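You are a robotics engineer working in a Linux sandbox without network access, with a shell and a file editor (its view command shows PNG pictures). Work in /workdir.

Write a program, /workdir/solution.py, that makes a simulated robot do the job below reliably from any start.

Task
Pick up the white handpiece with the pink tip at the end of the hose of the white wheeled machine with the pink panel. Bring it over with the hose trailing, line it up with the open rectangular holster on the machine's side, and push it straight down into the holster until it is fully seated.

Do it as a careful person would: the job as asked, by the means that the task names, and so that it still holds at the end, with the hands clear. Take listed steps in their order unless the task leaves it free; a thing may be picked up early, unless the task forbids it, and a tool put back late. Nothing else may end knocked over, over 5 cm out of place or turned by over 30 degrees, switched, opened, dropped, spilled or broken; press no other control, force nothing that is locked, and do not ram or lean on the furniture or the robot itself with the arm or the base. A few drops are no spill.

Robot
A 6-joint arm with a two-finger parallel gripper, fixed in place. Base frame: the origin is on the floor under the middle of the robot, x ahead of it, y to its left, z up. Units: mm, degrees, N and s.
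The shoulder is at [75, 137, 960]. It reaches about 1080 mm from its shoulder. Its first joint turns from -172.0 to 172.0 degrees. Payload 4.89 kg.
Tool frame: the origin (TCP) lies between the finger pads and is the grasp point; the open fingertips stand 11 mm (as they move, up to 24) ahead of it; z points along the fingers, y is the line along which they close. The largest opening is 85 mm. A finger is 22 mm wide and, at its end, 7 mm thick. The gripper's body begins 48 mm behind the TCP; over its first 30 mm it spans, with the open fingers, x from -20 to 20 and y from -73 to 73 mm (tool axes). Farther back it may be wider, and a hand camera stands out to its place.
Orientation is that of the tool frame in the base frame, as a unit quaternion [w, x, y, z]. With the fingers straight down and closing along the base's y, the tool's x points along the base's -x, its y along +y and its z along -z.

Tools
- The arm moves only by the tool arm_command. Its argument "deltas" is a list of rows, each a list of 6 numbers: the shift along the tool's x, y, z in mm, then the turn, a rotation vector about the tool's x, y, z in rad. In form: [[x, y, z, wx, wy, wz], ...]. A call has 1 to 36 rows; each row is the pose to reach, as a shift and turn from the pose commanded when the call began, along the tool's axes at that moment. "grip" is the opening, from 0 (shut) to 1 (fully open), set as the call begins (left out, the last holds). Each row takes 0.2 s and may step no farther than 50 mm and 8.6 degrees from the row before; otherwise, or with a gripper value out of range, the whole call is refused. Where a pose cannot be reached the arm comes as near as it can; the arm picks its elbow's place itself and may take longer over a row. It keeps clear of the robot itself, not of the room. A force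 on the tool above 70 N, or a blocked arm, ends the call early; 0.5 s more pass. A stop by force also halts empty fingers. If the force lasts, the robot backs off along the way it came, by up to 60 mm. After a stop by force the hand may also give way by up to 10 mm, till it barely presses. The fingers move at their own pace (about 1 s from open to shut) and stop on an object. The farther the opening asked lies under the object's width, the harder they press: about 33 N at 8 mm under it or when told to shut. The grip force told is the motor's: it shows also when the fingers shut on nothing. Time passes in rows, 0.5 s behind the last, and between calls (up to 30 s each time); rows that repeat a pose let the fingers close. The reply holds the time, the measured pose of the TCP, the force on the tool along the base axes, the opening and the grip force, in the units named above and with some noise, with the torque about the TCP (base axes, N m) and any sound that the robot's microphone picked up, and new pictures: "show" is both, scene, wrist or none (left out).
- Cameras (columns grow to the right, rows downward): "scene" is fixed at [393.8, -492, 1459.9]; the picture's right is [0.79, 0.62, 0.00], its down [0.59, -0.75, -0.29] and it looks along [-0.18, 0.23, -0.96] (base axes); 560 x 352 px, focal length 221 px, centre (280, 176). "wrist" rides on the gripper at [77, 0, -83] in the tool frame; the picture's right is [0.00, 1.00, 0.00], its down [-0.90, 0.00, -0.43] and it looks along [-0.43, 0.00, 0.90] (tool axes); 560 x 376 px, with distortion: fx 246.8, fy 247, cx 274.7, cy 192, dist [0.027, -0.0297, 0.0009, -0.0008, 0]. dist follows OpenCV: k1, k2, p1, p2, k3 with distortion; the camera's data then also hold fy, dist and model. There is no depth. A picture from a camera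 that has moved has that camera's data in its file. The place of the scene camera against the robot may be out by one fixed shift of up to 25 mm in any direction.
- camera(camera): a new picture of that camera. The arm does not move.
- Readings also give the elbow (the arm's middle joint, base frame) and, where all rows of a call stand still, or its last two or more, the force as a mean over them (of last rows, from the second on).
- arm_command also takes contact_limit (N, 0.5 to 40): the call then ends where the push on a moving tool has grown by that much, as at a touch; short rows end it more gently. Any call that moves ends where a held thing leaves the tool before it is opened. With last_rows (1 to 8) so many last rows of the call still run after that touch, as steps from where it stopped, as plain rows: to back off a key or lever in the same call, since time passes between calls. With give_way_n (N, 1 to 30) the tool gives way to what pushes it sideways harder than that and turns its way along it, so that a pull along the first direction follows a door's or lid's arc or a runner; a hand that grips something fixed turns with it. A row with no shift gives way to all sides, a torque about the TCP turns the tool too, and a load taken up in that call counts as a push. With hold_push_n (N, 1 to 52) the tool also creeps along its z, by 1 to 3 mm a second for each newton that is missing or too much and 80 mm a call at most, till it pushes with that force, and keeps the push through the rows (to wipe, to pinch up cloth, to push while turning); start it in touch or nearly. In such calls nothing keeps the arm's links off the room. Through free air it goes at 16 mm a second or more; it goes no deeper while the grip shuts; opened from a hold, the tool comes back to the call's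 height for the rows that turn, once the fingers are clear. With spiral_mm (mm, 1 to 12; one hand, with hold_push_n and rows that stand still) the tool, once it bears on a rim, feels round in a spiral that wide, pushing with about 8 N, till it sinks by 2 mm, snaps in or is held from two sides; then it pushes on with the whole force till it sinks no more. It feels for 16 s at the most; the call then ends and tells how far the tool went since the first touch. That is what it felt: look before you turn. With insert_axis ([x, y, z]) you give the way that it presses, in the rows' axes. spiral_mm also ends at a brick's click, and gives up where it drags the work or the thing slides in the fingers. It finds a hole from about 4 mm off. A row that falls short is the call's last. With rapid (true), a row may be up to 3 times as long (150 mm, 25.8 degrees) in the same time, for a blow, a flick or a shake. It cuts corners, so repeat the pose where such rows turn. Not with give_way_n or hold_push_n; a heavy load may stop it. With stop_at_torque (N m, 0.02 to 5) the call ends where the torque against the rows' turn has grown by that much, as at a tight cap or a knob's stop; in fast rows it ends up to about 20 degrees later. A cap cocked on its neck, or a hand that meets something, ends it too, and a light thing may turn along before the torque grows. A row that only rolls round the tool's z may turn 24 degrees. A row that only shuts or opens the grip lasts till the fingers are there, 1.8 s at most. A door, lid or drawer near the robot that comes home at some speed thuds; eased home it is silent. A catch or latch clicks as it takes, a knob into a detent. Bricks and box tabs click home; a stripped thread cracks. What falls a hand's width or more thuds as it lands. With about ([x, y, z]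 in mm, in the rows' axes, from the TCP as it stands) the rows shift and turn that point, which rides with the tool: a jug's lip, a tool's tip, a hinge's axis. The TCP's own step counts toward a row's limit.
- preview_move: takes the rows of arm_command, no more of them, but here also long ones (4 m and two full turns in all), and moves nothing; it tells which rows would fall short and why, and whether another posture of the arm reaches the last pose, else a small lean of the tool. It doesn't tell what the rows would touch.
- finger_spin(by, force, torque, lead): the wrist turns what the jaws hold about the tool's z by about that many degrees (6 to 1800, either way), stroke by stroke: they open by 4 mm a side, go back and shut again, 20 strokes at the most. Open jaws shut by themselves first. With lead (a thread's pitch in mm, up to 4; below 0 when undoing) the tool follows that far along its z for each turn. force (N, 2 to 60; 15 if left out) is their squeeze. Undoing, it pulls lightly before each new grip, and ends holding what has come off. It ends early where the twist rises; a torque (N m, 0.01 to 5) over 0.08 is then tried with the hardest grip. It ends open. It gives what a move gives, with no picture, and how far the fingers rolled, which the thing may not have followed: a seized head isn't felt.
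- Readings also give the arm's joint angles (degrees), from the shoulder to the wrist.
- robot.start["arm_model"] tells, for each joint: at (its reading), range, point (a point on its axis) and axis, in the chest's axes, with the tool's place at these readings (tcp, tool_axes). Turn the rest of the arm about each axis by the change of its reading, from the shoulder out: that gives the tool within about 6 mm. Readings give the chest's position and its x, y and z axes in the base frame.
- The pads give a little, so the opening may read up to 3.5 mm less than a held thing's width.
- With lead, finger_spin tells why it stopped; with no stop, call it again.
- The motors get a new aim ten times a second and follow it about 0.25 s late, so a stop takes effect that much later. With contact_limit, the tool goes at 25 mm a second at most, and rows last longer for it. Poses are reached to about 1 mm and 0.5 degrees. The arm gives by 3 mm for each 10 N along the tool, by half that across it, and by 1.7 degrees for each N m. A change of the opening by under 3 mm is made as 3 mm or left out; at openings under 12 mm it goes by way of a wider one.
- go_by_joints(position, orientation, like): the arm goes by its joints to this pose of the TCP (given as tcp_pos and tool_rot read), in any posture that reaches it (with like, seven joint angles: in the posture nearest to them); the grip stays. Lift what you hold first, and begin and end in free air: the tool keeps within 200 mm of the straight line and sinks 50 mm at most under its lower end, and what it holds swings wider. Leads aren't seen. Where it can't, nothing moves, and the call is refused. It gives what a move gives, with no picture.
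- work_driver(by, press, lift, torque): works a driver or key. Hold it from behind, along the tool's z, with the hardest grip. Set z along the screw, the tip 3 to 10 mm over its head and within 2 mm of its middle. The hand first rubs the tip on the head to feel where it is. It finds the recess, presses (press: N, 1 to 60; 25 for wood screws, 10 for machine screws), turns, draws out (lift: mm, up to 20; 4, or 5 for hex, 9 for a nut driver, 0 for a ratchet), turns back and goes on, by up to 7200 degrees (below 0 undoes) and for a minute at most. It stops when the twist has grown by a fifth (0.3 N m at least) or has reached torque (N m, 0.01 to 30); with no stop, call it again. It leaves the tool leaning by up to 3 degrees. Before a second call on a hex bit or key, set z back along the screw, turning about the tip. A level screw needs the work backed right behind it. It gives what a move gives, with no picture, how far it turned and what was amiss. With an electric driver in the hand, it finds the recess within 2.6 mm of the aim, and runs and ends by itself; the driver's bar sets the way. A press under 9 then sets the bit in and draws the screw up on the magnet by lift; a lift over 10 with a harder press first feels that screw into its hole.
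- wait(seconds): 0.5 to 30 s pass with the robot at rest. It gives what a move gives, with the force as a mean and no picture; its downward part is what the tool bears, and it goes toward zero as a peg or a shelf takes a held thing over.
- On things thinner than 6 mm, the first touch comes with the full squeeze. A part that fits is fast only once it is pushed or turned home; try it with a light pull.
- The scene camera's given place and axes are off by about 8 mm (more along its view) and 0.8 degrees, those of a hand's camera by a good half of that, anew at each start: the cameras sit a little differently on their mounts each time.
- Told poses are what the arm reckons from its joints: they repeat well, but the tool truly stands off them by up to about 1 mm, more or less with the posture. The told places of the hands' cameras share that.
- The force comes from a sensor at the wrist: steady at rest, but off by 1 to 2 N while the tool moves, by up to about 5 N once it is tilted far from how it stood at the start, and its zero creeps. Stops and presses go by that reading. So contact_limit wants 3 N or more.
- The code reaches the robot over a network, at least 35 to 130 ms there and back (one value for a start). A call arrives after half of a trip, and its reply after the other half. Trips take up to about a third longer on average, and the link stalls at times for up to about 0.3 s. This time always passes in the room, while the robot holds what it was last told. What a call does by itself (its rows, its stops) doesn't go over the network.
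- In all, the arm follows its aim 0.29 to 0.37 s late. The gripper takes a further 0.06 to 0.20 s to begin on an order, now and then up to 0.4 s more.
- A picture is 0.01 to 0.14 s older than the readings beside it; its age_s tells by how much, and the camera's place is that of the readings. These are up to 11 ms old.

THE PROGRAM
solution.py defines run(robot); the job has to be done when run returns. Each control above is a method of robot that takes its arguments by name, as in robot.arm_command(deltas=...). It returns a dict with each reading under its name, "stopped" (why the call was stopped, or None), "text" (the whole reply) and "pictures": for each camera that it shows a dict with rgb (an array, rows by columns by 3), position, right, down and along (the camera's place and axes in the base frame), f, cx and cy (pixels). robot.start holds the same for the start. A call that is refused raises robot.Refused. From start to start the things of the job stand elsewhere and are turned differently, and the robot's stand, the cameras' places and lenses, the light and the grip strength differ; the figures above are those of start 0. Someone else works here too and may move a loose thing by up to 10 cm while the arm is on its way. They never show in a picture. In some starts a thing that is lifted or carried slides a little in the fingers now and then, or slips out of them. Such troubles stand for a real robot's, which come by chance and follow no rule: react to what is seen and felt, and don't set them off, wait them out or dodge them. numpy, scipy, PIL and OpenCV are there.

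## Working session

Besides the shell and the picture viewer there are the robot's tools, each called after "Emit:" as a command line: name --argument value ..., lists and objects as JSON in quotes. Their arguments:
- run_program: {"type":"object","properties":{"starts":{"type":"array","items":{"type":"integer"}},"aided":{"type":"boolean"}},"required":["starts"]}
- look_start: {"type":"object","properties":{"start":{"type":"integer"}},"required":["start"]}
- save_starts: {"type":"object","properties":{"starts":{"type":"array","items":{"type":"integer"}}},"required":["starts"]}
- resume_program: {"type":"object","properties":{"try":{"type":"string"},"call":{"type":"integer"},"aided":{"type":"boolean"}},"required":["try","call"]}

Start 0 reads:
clock: 0.0
tcp_pos: [585.2, 76.0, 1021.9]
tool_rot: [0.0, 0.0, 1.0, 0.0]
wrist_force: [0.0, 0.0, 0.0]
wrist_torque: [0.0, 0.0, 0.0]
gripper_width: 85.1
gripper_force: 0.0
joint angles: [-6.4, 5.4, 0.0, 102.3, 107.7, 90.0, -6.4]
elbow: [101.0, 3.0, 1383.0]
chest position: [-0.0, 0.1, 959.9]
chest axes: [[1.0, 0.0003, 0.0], [-0.0003, 1.0, 0.0], [0.0, 0.0, 1.0]]
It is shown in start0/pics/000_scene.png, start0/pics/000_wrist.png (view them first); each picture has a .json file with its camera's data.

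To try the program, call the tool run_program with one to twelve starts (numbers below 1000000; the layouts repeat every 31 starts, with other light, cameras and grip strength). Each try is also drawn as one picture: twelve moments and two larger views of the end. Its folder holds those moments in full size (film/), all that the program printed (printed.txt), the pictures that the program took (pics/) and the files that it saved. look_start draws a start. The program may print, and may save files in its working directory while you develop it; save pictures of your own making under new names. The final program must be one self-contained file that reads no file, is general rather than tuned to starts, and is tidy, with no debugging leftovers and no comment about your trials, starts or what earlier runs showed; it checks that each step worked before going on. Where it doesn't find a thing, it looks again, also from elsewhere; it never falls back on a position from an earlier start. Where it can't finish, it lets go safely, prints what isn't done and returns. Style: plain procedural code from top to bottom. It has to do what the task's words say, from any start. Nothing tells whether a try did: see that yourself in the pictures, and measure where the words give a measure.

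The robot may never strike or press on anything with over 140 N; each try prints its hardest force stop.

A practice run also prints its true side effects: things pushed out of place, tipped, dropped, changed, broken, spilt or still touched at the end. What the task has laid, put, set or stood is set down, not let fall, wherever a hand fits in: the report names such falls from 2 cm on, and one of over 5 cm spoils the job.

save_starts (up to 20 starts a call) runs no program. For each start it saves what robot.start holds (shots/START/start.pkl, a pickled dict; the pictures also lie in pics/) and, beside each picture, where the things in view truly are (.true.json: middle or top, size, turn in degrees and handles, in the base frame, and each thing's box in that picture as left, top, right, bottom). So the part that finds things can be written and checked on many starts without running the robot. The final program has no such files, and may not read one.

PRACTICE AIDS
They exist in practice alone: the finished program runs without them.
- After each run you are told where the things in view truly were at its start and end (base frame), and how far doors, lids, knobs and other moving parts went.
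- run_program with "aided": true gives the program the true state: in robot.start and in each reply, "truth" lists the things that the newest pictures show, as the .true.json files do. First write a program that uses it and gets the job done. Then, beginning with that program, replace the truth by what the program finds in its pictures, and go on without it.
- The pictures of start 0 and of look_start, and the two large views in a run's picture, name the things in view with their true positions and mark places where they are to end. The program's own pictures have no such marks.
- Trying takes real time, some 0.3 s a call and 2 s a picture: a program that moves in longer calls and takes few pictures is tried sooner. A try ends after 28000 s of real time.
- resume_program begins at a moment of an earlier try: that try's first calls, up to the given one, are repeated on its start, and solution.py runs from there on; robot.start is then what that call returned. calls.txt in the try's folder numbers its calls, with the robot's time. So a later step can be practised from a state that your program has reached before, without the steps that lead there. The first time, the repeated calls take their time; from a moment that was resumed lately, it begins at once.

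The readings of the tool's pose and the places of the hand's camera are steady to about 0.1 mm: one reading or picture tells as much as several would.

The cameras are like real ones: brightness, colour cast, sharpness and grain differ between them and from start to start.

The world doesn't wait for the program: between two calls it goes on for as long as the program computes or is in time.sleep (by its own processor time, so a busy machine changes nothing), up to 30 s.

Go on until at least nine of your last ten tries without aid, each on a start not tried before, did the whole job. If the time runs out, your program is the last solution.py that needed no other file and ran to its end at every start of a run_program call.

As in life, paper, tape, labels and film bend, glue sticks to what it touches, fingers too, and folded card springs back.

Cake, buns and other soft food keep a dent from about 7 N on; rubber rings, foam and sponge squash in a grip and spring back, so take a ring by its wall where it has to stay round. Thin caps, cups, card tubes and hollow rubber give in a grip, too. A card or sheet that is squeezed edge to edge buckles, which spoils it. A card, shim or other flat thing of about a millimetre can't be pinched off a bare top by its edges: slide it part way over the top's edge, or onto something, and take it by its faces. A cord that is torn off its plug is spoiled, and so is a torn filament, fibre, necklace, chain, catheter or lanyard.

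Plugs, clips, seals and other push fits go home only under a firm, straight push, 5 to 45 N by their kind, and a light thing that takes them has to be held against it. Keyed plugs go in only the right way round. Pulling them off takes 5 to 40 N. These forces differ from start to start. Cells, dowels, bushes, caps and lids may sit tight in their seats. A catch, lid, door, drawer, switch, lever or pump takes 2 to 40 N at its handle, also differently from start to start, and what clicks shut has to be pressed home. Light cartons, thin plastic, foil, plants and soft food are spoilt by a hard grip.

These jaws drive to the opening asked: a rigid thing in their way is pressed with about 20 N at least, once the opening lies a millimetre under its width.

```bash
cd /workdir; ls -laR . | head -50; cat start0/pics/*.json; nproc; python3 -V; python3 -c "import cv2, numpy, scipy; print(cv2.__version__, numpy.__version__, scipy.__version__)"
```

```text
.:
total 16
drwxr-xr-x  4 agent agent 4096 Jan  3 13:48 .
drwxr-xr-x 22 root  root  4096 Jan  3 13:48 ..
drwxr-xr-x  2 agent agent 4096 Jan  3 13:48 pics
drwxr-xr-x  3 agent agent 4096 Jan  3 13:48 start0

./pics:
total 8
drwxr-xr-x 2 agent agent 4096 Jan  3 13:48 .
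drwxr-xr-x 4 agent agent 4096 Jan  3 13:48 ..

./start0:
total 12
drwxr-xr-x 3 agent agent 4096 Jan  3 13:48 .
drwxr-xr-x 4 agent agent 4096 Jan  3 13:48 ..
drwxr-xr-x 2 agent agent 4096 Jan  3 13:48 pics

./start0/pics:
total 584
drwxr-xr-x 2 agent agent   4096 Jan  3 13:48 .
drwxr-xr-x 3 agent agent   4096 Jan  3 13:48 ..
-rw-r--r-- 1 agent agent    196 Jan  1  1970 000_scene.json
-rw-r--r-- 1 agent agent 273184 Jan  1  1970 000_scene.png
-rw-r--r-- 1 agent agent    269 Jan  1  1970 000_wrist.json
-rw-r--r-- 1 agent agent 306815 Jan  1  1970 000_wrist.png
{"position": [393.8, -492.0, 1459.9], "right": [0.7879, 0.6158, 0.0], "down": [0.5901, -0.7549, -0.2863], "along": [-0.1763, 0.2255, -0.9582], "f": 221.3, "cx": 280.0, "cy": 176.0, "age_s": 0.068}{"position": [509.5, 75.1, 1105.4], "right": [-0.001, 1.0, 0.0007], "down": [0.9027, 0.0006, 0.4302], "along": [0.4302, 0.0011, -0.9027], "f": 246.8, "cx": 274.7, "cy": 192.0, "fy": 247.0, "dist": [0.027, -0.0297, 0.0009, -0.0008, 0], "model": "radial", "age_s": 0.037}2
Python 3.13.15
4.12.0 2.3.5 1.16.1
```

View /workdir/start0/pics/000_scene.png

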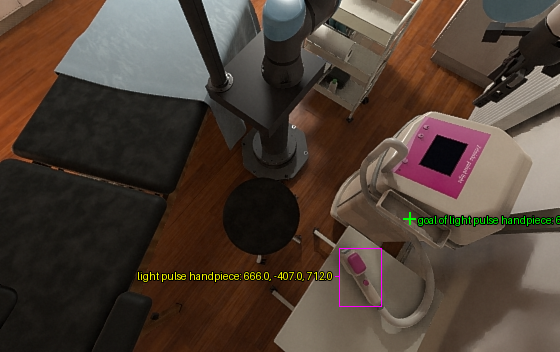

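View /workdir/start0/pics/000_wrist.png

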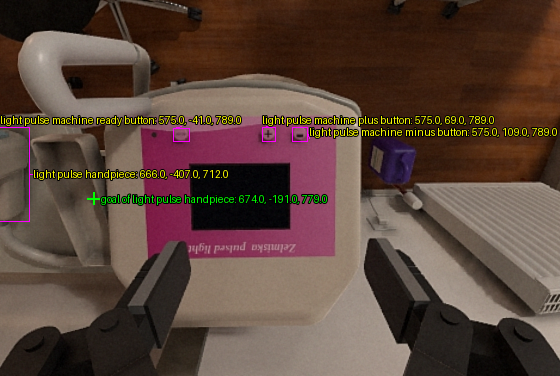

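Emit:
save_starts --starts '[0,1,2,3,4,5,6,7,8,9,10,11,12,13,14,15,16,17,18,19]'

```text
shots/0: start.pkl, pics/000_scene.true.json, pics/000_wrist.true.json
shots/1: start.pkl, pics/000_scene.true.json, pics/000_wrist.true.json
shots/2: start.pkl, pics/000_scene.true.json, pics/000_wrist.true.json
shots/3: start.pkl, pics/000_scene.true.json, pics/000_wrist.true.json
shots/4: start.pkl, pics/000_scene.true.json, pics/000_wrist.true.json
shots/5: start.pkl, pics/000_scene.true.json, pics/000_wrist.true.json
shots/6: start.pkl, pics/000_scene.true.json, pics/000_wrist.true.json
shots/7: start.pkl, pics/000_scene.true.json, pics/000_wrist.true.json
shots/8: start.pkl, pics/000_scene.true.json, pics/000_wrist.true.json
shots/9: start.pkl, pics/000_scene.true.json, pics/000_wrist.true.json
shots/10: start.pkl, pics/000_scene.true.json, pics/000_wrist.true.json
shots/11: start.pkl, pics/000_scene.true.json, pics/000_wrist.true.json
shots/12: start.pkl, pics/000_scene.true.json, pics/000_wrist.true.json
shots/13: start.pkl, pics/000_scene.true.json, pics/000_wrist.true.json
shots/14: start.pkl, pics/000_scene.true.json, pics/000_wrist.true.json
shots/15: start.pkl, pics/000_scene.true.json, pics/000_wrist.true.json
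shots/16: start.pkl, pics/000_scene.true.json, pics/000_wrist.true.json
shots/17: start.pkl, pics/000_scene.true.json, pics/000_wrist.true.json
shots/18: start.pkl, pics/000_scene.true.json, pics/000_wrist.true.json
shots/19: start.pkl, pics/000_scene.true.json, pics/000_wrist.true.json
```

Emit:
look_start --start 1

```text
clock: 0.0
tcp_pos: [417.8, -366.6, 1058.8]
tool_rot: [0.0, 0.0, 1.0, 0.0]
wrist_force: [0.0, 0.0, 0.0]
wrist_torque: [0.0, 0.0, 0.0]
gripper_width: 85.3
gripper_force: 0.0
joint angles: [-60.8, 1.6, 0.0, 100.8, 102.3, 90.0, -60.8]
elbow: [72.0, -6.8, 1385.1]
chest position: [0.0, 0.0, 960.1]
chest axes: [[1.0, 0.0, 0.0], [0.0, 1.0, 0.0], [0.0, 0.0, 1.0]]
pictures: runs/002_start1/pics/000_scene.png, runs/002_start1/pics/000_wrist.png
```

```bash
cd /workdir; cat shots/0/pics/*.true.json; echo; python3 -c "
import pickle
d=pickle.load(open('shots/0/start.pkl','rb'))
for k,v in d.items():
    if k=='pictures':
        for c,p in v.items(): print(c,{a:(b.shape if a=='rgb' else b) for a,b in p.items()})
    else: print(k,repr(v))
"; ls shots/0/pics
```

```text
{"time_s": 0.0, "things": [{"name": "light pulse handpiece", "centre": [666.0, -407.0, 712.0], "size": [50.0, 180.0, 100.0], "yaw": 67.0, "tilt": 0, "foot_top_z": [662.0, 762.0], "box": [339, 248, 381, 306]}, {"name": "handpiece holster", "top": [674.0, -191.0, 779.0], "size": [58.0, 192.0], "yaw": -90.0}, {"name": "light pulse machine plus button", "centre": [575.0, 69.0, 789.0], "handles": [[574.0, 69.0, 792.0]], "moves": "slides", "axis": [0.35, 0.0, -0.94], "now": -0.0, "shut_open": [0.0, 4.0]}, {"name": "light pulse machine minus button", "centre": [575.0, 109.0, 789.0], "handles": [[574.0, 109.0, 792.0]], "moves": "slides", "axis": [0.35, 0.0, -0.94], "now": -0.0, "shut_open": [0.0, 4.0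]}, {"name": "light pulse machine ready button", "centre": [575.0, -41.0, 789.0], "handles": [[574.0, -41.0, 792.0]], "moves": "slides", "axis": [0.35, 0.0, -0.94], "now": -0.0, "shut_open": [0.0, 4.0]}]}{"time_s": 0.0, "things": [{"name": "light pulse handpiece", "centre": [666.0, -407.0, 712.0], "size": [50.0, 180.0, 100.0], "yaw": 67.0, "tilt": 0, "foot_top_z": [662.0, 762.0], "box": [-43, 127, 29, 221]}, {"name": "handpiece holster", "top": [674.0, -191.0, 779.0], "size": [58.0, 192.0], "yaw": -90.0}, {"name": "light pulse machine plus button", "centre": [575.0, 69.0, 789.0], "handles": [[574.0, 69.0, 792.0]], "moves": "slides", "axis": [0.35, 0.0, -0.94], "now": -0.0, "shut_open": [0.0, 4.0], "box": [262, 127, 275, 141]}, {"name": "light pulse machine minus button", "centre": [575.0, 109.0, 789.0], "handles": [[574.0, 109.0, 792.0]], "moves": "slides", "axis": [0.35, 0.0, -0.94], "now": -0.0, "shut_open": [0.0, 4.0], "box": [292, 127, 307, 141]}, {"name": "light pulse machine ready button", "centre": [575.0, -41.0, 789.0], "handles": [[574.0, -41.0, 792.0]], "moves": "slides", "axis": [0.35, 0.0, -0.94], "now": -0.0, "shut_open": [0.0, 4.0], "box": [173, 128, 189, 141]}]}
stopped None
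text 'clock: 0.0\ntcp_pos: [585.2, 76.0, 1021.9]\ntool_rot: [0.0, 0.0, 1.0, 0.0]\nwrist_force: [0.0, 0.0, 0.0]\nwrist_torque: [0.0, 0.0, 0.0]\ngripper_width: 85.1\ngripper_force: 0.0\njoint angles: [-6.4, 5.4, 0.0, 102.3, 107.7, 90.0, -6.4]\nelbow: [101.0, 3.0, 1383.0]\nchest position: [-0.0, 0.1, 959.9]\nchest axes: [[1.0, 0.0003, 0.0], [-0.0003, 1.0, 0.0], [0.0, 0.0, 1.0]]'
clock 0.0
tcp_pos [585.2, 76.0, 1021.9]
tool_rot [0.0, 0.0, 1.0, 0.0]
wrist_force [0.0, 0.0, 0.0]
wrist_torque [0.0, 0.0, 0.0]
gripper_width 85.1
gripper_force 0.0
joint angles [-6.4, 5.4, 0.0, 102.3, 107.7, 90.0, -6.4]
elbow [101.0, 3.0, 1383.0]
chest position [-0.0, 0.1, 959.9]
chest axes [[1.0, 0.0003, 0.0], [-0.0003, 1.0, 0.0], [0.0, 0.0, 1.0]]
scene {'position': array([ 393.8, -492. , 1459.9]), 'right': array([0.7879, 0.6158, 0.    ]), 'down': array([ 0.5901, -0.7549, -0.2863]), 'along': array([-0.1763,  0.2255, -0.9582]), 'f': 221.3, 'cx': 280.0, 'cy': 176.0, 'age_s': 0.068, 'rgb': (352, 560, 3)}
wrist {'position': array([ 509.5,   75.1, 1105.4]), 'right': array([-1.e-03,  1.e+00,  7.e-04]), 'down': array([9.027e-01, 6.000e-04, 4.302e-01]), 'along': array([ 0.4302,  0.0011, -0.9027]), 'f': 246.8, 'cx': 274.7, 'cy': 192.0, 'fy': 247.0, 'dist': array([ 0.027 , -0.0297,  0.0009, -0.0008,  0.    ]), 'model': 'radial', 'age_s': 0.037, 'rgb': (376, 560, 3)}
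arm_model {'at': [-6.41, 5.42, 0.0, 102.27, 107.69, 90.01, -6.41], 'range': [[-170.0, 170.0], [-95.0, 112.0], [0.0, 0.0], [2.0, 164.0], [-66.0, 273.0], [-170.0, 170.0], [-175.0, 175.0]], 'point': [[60.0, 0.0, 0.0], [75.4, 137.1, 0.0], [75.4, 137.1, 0.0], [100.7, 2.5, 423.1], [471.8, -39.2, 304.0], [486.0, 87.0, 304.0], [585.3, 75.8, 204.0]], 'axis': [[0.0, 0.0, 1.0], [0.1116, 0.9938, 0.0], [0.0, 0.0, 0.0], [0.1116, 0.9938, 0.0], [-0.1116, -0.9938, 0.0], [-0.9938, 0.1116, 0.0001], [-0.0001, -0.0002, -1.0]], 'slides': [False, False, False, False, False, False, False], 'tcp': [585.3, 75.8, 61.9], 'tool_axes': [[-1.0, 0.0, 0.0001], [0.0, 1.0, -0.0002], [-0.0001, -0.0002, -1.0]]}
000_scene.json
000_scene.png
000_scene.true.json
000_wrist.json
000_wrist.png
000_wrist.true.json
```

View /workdir/runs/002_start1/pics/000_scene.png

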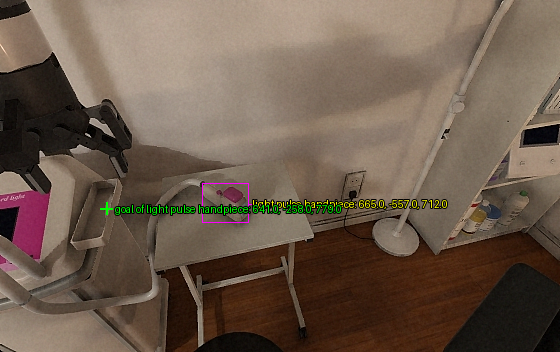

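View /workdir/runs/002_start1/pics/000_wrist.png

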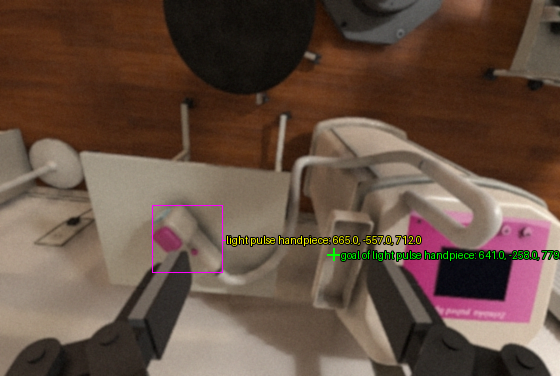

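```bash
cd /workdir; mkdir -p dev; cat > dev/mont.py <<'E'
import pickle, json, numpy as np, cv2,sys
for cam in ['scene','wrist']:
  for part in range(2):
    ims=[]
    for s in range(part*10,part*10+10):
        d=pickle.load(open(f'shots/{s}/start.pkl','rb'))
        im=d['pictures'][cam]['rgb'][:,:,::-1].copy()
        im=cv2.resize(im,(560,376)) if im.shape[:2]!=(376,560) else im
        cv2.putText(im,str(s),(5,20),0,0.7,(0,255,255),2)
        ims.append(im)
    ims+= [np.zeros_like(ims[0])]*2
    cv2.imwrite(f'dev/m_{cam}{part}.png',np.vstack([np.hstack(ims[i*3:i*3+3]) for i in range(4)]))
for s in range(20):
    d=pickle.load(open(f'shots/{s}/start.pkl','rb'))
    T={}
    for cam in ['scene','wrist']:
        for t in json.load(open(f'shots/{s}/pics/000_{cam}.true.json'))['things']: T[t['name']]=t
    h=T.get('light pulse handpiece',{}); o=T.get('handpiece holster',{})
    print(s,d['tcp_pos'],d['tool_rot'],d['chest position'],'|',h.get('centre'),h.get('size'),h.get('yaw'),h.get('tilt'),'|',o.get('top'),o.get('size'),o.get('yaw'),'|',T.get('light pulse machine ready button',{}).get('centre'), [k for k in T if 'pulse' not in k and 'holster' not in k])
    print('    ',d['pictures']['scene']['position'],d['pictures']['scene']['f'],d['pictures']['scene']['rgb'].shape,d['pictures']['wrist']['position']-d['tcp_pos'],d['pictures']['wrist']['along'],d['pictures']['wrist']['f'],d['pictures']['wrist']['rgb'].shape, d['arm_model']['point'][1])
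E
python3 dev/mont.py
```

```text
0 [585.2, 76.0, 1021.9] [0.0, 0.0, 1.0, 0.0] [-0.0, 0.1, 959.9] | [666.0, -407.0, 712.0] [50.0, 180.0, 100.0] 67.0 0 | [674.0, -191.0, 779.0] [58.0, 192.0] -90.0 | [575.0, -41.0, 789.0] []
     [ 393.8 -492.  1459.9] 221.3 (352, 560, 3) [-75.7  -0.9  83.5] [ 0.4302  0.0011 -0.9027] 246.8 (376, 560, 3) [75.4, 137.1, 0.0]
1 [417.8, -366.6, 1058.8] [0.0, 0.0, 1.0, 0.0] [0.0, 0.0, 960.1] | [665.0, -557.0, 712.0] [50.0, 180.0, 100.0] 122.0 0 | [641.0, -258.0, 779.0] [58.0, 192.0] -96.0 | None []
     [  74.8 -508.9 1310.1] 276.6 (352, 560, 3) [-75.6  -0.7  83.6] [ 4.299e-01  9.000e-04 -9.029e-01] 246.8 (376, 560, 3) [180.5, 67.2, 0.0]
2 [554.4, 66.8, 1011.7] [0.0, 0.0, 1.0, 0.0] [0.1, 0.0, 960.1] | [767.0, -410.0, 712.0] [50.0, 180.0, 100.0] 2.0 0 | [673.0, -157.0, 779.0] [58.0, 192.0] -86.0 | [562.0, -16.0, 789.0] []
     [  60.4 -622.9 1313.4] 217.1 (352, 560, 3) [-75.3  -0.5  83.4] [ 0.4284 -0.0013 -0.9036] 246.8 (376, 560, 3) [78.9, 136.7, 0.0]
3 [551.5, -148.4, 1046.6] [0.0, 0.0, 1.0, 0.0] [-0.1, 0.1, 960.2] | [801.0, -388.0, 712.0] [50.0, 180.0, 100.0] -11.0 0 | [664.0, -148.0, 779.0] [58.0, 192.0] -84.0 | [549.0, -10.0, 789.0] ['charging dock', 'handpiece hose']
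     [ 647.4 1116.4 1509.2] 312.4 (352, 560, 3) [-75.7  -0.8  83.7] [ 4.310e-01 -6.000e-04 -9.024e-01] 246.8 (376, 560, 3) [133.0, 117.1, 0.0]
4 [606.9, -31.7, 1021.0] [0.0, 0.001, 1.0, 0.0] [-0.1, -0.0, 959.9] | [694.0, -458.0, 712.0] [50.0, 180.0, 100.0] -11.0 0 | [693.0, -192.0, 779.0] [58.0, 192.0] -84.0 | [579.0, -54.0, 789.0] ['charging dock']
     [-2979.3   270.6  2131.5] 327.4 (352, 560, 3) [-75.8  -0.7  83.3] [ 4.295e-01 -4.000e-04 -9.031e-01] 246.8 (376, 560, 3) [101.5, 131.6, 0.0]
5 [534.9, -34.2, 1007.6] [0.0, -0.001, 1.0, 0.0] [-0.1, 0.1, 960.0] | [678.0, -337.0, 712.0] [50.0, 180.0, 100.0] -99.0 0 | [672.0, -201.0, 779.0] [58.0, 192.0] -93.0 | [579.0, -48.0, 789.0] ['handpiece trigger button']
     [ 246.5 -498.8 1470.3] 277.7 (352, 560, 3) [-75.5  -0.6  83.9] [ 4.290e-01  9.000e-04 -9.034e-01] 246.8 (376, 560, 3) [108.2, 129.3, 0.0]
6 [519.5, -340.4, 1010.9] [0.0, 0.0, 1.0, 0.001] [-0.0, -0.1, 959.9] | [735.0, -294.0, 712.0] [50.0, 180.0, 100.0] 57.0 0 | None None None | None ['charging dock', 'handpiece hose', 'handpiece trigger button']
     [-2676.9 -1851.   1754.4] 271.0 (352, 560, 3) [-75.8  -0.9  83.5] [ 4.308e-01 -1.000e-04 -9.024e-01] 246.8 (376, 560, 3) [165.9, 88.5, 0.0]
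7 [522.8, 201.9, 1083.5] [0.0, 0.004, 1.0, 0.001] [-0.0, -0.1, 960.0] | [784.0, -362.0, 712.0] [50.0, 180.0, 100.0] -18.0 0 | [739.0, -99.0, 779.0] [58.0, 192.0] -85.0 | [627.0, 41.0, 789.0] []
     [ 242.5 -631.9 1313.3] 279.2 (352, 560, 3) [-77.   -0.2  83. ] [ 0.4307 -0.0012 -0.9026] 246.8 (376, 560, 3) [40.4, 136.6, 0.0]
8 [535.6, 165.1, 1070.7] [0.0, 0.0, 1.0, 0.002] [-0.2, 0.0, 960.2] | [739.0, -356.0, 712.0] [50.0, 180.0, 100.0] -80.0 0 | [680.0, -191.0, 779.0] [58.0, 192.0] -87.0 | [573.0, -46.0, 789.0] ['charging dock']
     [  692.2 -1681.4  1599.2] 252.3 (352, 560, 3) [-75.6  -1.3  83.6] [ 0.429   0.0034 -0.9033] 246.8 (376, 560, 3) [51.3, 137.7, 0.0]
9 [487.1, -128.0, 1009.0] [0.0, -0.001, 1.0, 0.0] [0.0, 0.1, 960.0] | [762.0, -381.0, 712.0] [50.0, 180.0, 100.0] 126.0 0 | [640.0, -158.0, 779.0] [58.0, 192.0] -90.0 | None ['handpiece hose']
     [  75.4 -481.3 1317.7] 272.0 (352, 560, 3) [-75.8  -1.1  83.5] [ 0.4312  0.0012 -0.9023] 246.8 (376, 560, 3) [137.6, 114.1, 0.0]
10 [324.0, -287.9, 994.8] [0.0, 0.002, 1.0, -0.001] [0.0, 0.0, 959.7] | [625.0, -591.0, 712.0] [50.0, 180.0, 100.0] -92.0 0 | [656.0, -333.0, 779.0] [58.0, 192.0] -97.0 | None ['handpiece hose']
     [  70.9 -506.1 1305.9] 230.6 (352, 560, 3) [-75.6  -0.2  83.6] [ 0.4289 -0.0023 -0.9033] 246.8 (376, 560, 3) [187.5, 52.8, 0.0]
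11 [165.3, -442.4, 1063.4] [-0.001, 0.003, 1.0, 0.0] [0.0, -0.0, 959.9] | [651.0, -546.0, 712.0] [50.0, 180.0, 100.0] -142.0 0 | [692.0, -308.0, 779.0] [58.0, 192.0] -97.0 | None ['charging dock']
     [-2345.8 -1737.5  2072.5] 236.1 (352, 560, 3) [-75.2  -0.3  83.9] [ 0.4276 -0.0023 -0.904 ] 246.8 (376, 560, 3) [197.7, -8.8, 0.0]
12 [294.3, -537.2, 989.3] [0.0, 0.0, 1.0, 0.0] [0.1, 0.2, 960.0] | [715.0, -531.0, 712.0] [50.0, 180.0, 100.0] 8.0 0 | [652.0, -207.0, 779.0] [58.0, 192.0] -89.0 | None ['handpiece hose']
     [ 408.1 -495.2 1459.6] 230.8 (352, 560, 3) [-75.6  -0.6  83.5] [ 4.297e-01  8.000e-04 -9.030e-01] 246.8 (376, 560, 3) [195.8, 24.8, 0.0]
13 [553.6, -88.8, 1084.9] [0.0, 0.0, 1.0, 0.0] [0.2, 0.1, 960.2] | [767.0, -475.0, 712.0] [50.0, 180.0, 100.0] -45.0 0 | [666.0, -240.0, 779.0] [58.0, 192.0] -91.0 | [568.0, -89.0, 789.0] ['charging dock']
     [-3015.8  1141.   1583.3] 263.7 (352, 560, 3) [-75.8  -0.7  83.4] [ 4.305e-01  2.000e-04 -9.026e-01] 246.8 (376, 560, 3) [119.8, 124.4, 0.0]
14 [259.1, -358.0, 1052.5] [0.0, 0.0, 1.0, 0.0] [-0.2, -0.0, 960.0] | [639.0, -484.0, 712.0] [50.0, 180.0, 100.0] -8.0 0 | [701.0, -248.0, 779.0] [58.0, 192.0] -95.0 | None ['charging dock']
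     [-3077.2 -1465.8  1328.5] 262.4 (352, 560, 3) [-75.7  -1.   83.6] [ 4.298e-01  4.000e-04 -9.029e-01] 246.8 (376, 560, 3) [195.9, 23.9, 0.0]
15 [343.7, -297.1, 1050.8] [0.0, 0.0, 1.0, 0.0] [-0.1, 0.0, 959.9] | [754.0, -317.0, 712.0] [50.0, 180.0, 100.0] 176.0 0 | [689.0, -132.0, 779.0] [58.0, 192.0] -87.0 | None []
     [ 242.7 -636.6 1310.1] 242.6 (352, 560, 3) [-75.8  -1.   83.3] [ 4.304e-01 -2.000e-04 -9.026e-01] 246.8 (376, 560, 3) [185.4, 57.5, 0.0]
16 [603.3, -40.9, 990.4] [-0.001, 0.0, 1.0, 0.0] [-0.1, 0.0, 960.0] | [762.0, -436.0, 712.0] [50.0, 180.0, 100.0] -137.0 0 | [750.0, -170.0, 779.0] [58.0, 192.0] -84.0 | [635.0, -32.0, 789.0] ['charging dock', 'handpiece hose']
     [-2585.  -2038.3  1525.2] 288.9 (352, 560, 3) [-75.7  -0.9  83.8] [ 4.298e-01 -3.000e-04 -9.030e-01] 246.8 (376, 560, 3) [103.9, 130.8, 0.0]
17 [499.8, -236.0, 1050.6] [0.0, -0.001, 1.0, -0.001] [0.1, -0.0, 960.0] | [825.0, -344.0, 712.0] [50.0, 180.0, 100.0] 73.0 0 | [672.0, -86.0, 779.0] [58.0, 192.0] -83.0 | None ['handpiece hose']
     [ 244.5 -497.9 1308.3] 257.1 (352, 560, 3) [-75.8  -0.9  83.6] [ 0.4295 -0.0013 -0.9031] 246.8 (376, 560, 3) [155.5, 99.6, 0.0]
18 [441.4, -373.4, 1017.0] [-0.001, 0.001, 1.0, 0.001] [-0.1, -0.1, 959.9] | [741.0, -521.0, 712.0] [50.0, 180.0, 100.0] 139.0 0 | [649.0, -252.0, 779.0] [58.0, 192.0] -94.0 | None ['charging dock', 'handpiece hose']
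     [-2800.9 -1650.4  1741.3] 242.0 (352, 560, 3) [-75.7  -0.8  83.6] [ 4.301e-01  4.000e-04 -9.028e-01] 246.8 (376, 560, 3) [178.2, 71.2, 0.0]
19 [386.1, -471.5, 989.7] [0.0, -0.001, 1.0, 0.0] [-0.2, -0.1, 960.1] | [697.0, -520.0, 712.0] [50.0, 180.0, 100.0] -48.0 0 | [657.0, -235.0, 779.0] [58.0, 192.0] -94.0 | None ['charging dock', 'handpiece hose', 'handpiece trigger button']
     [  143.4 -1820.2  2030.3] 237.1 (352, 560, 3) [-76.1  -1.1  83.6] [ 0.4309  0.0013 -0.9024] 246.8 (376, 560, 3) [188.8, 49.7, 0.0]
```

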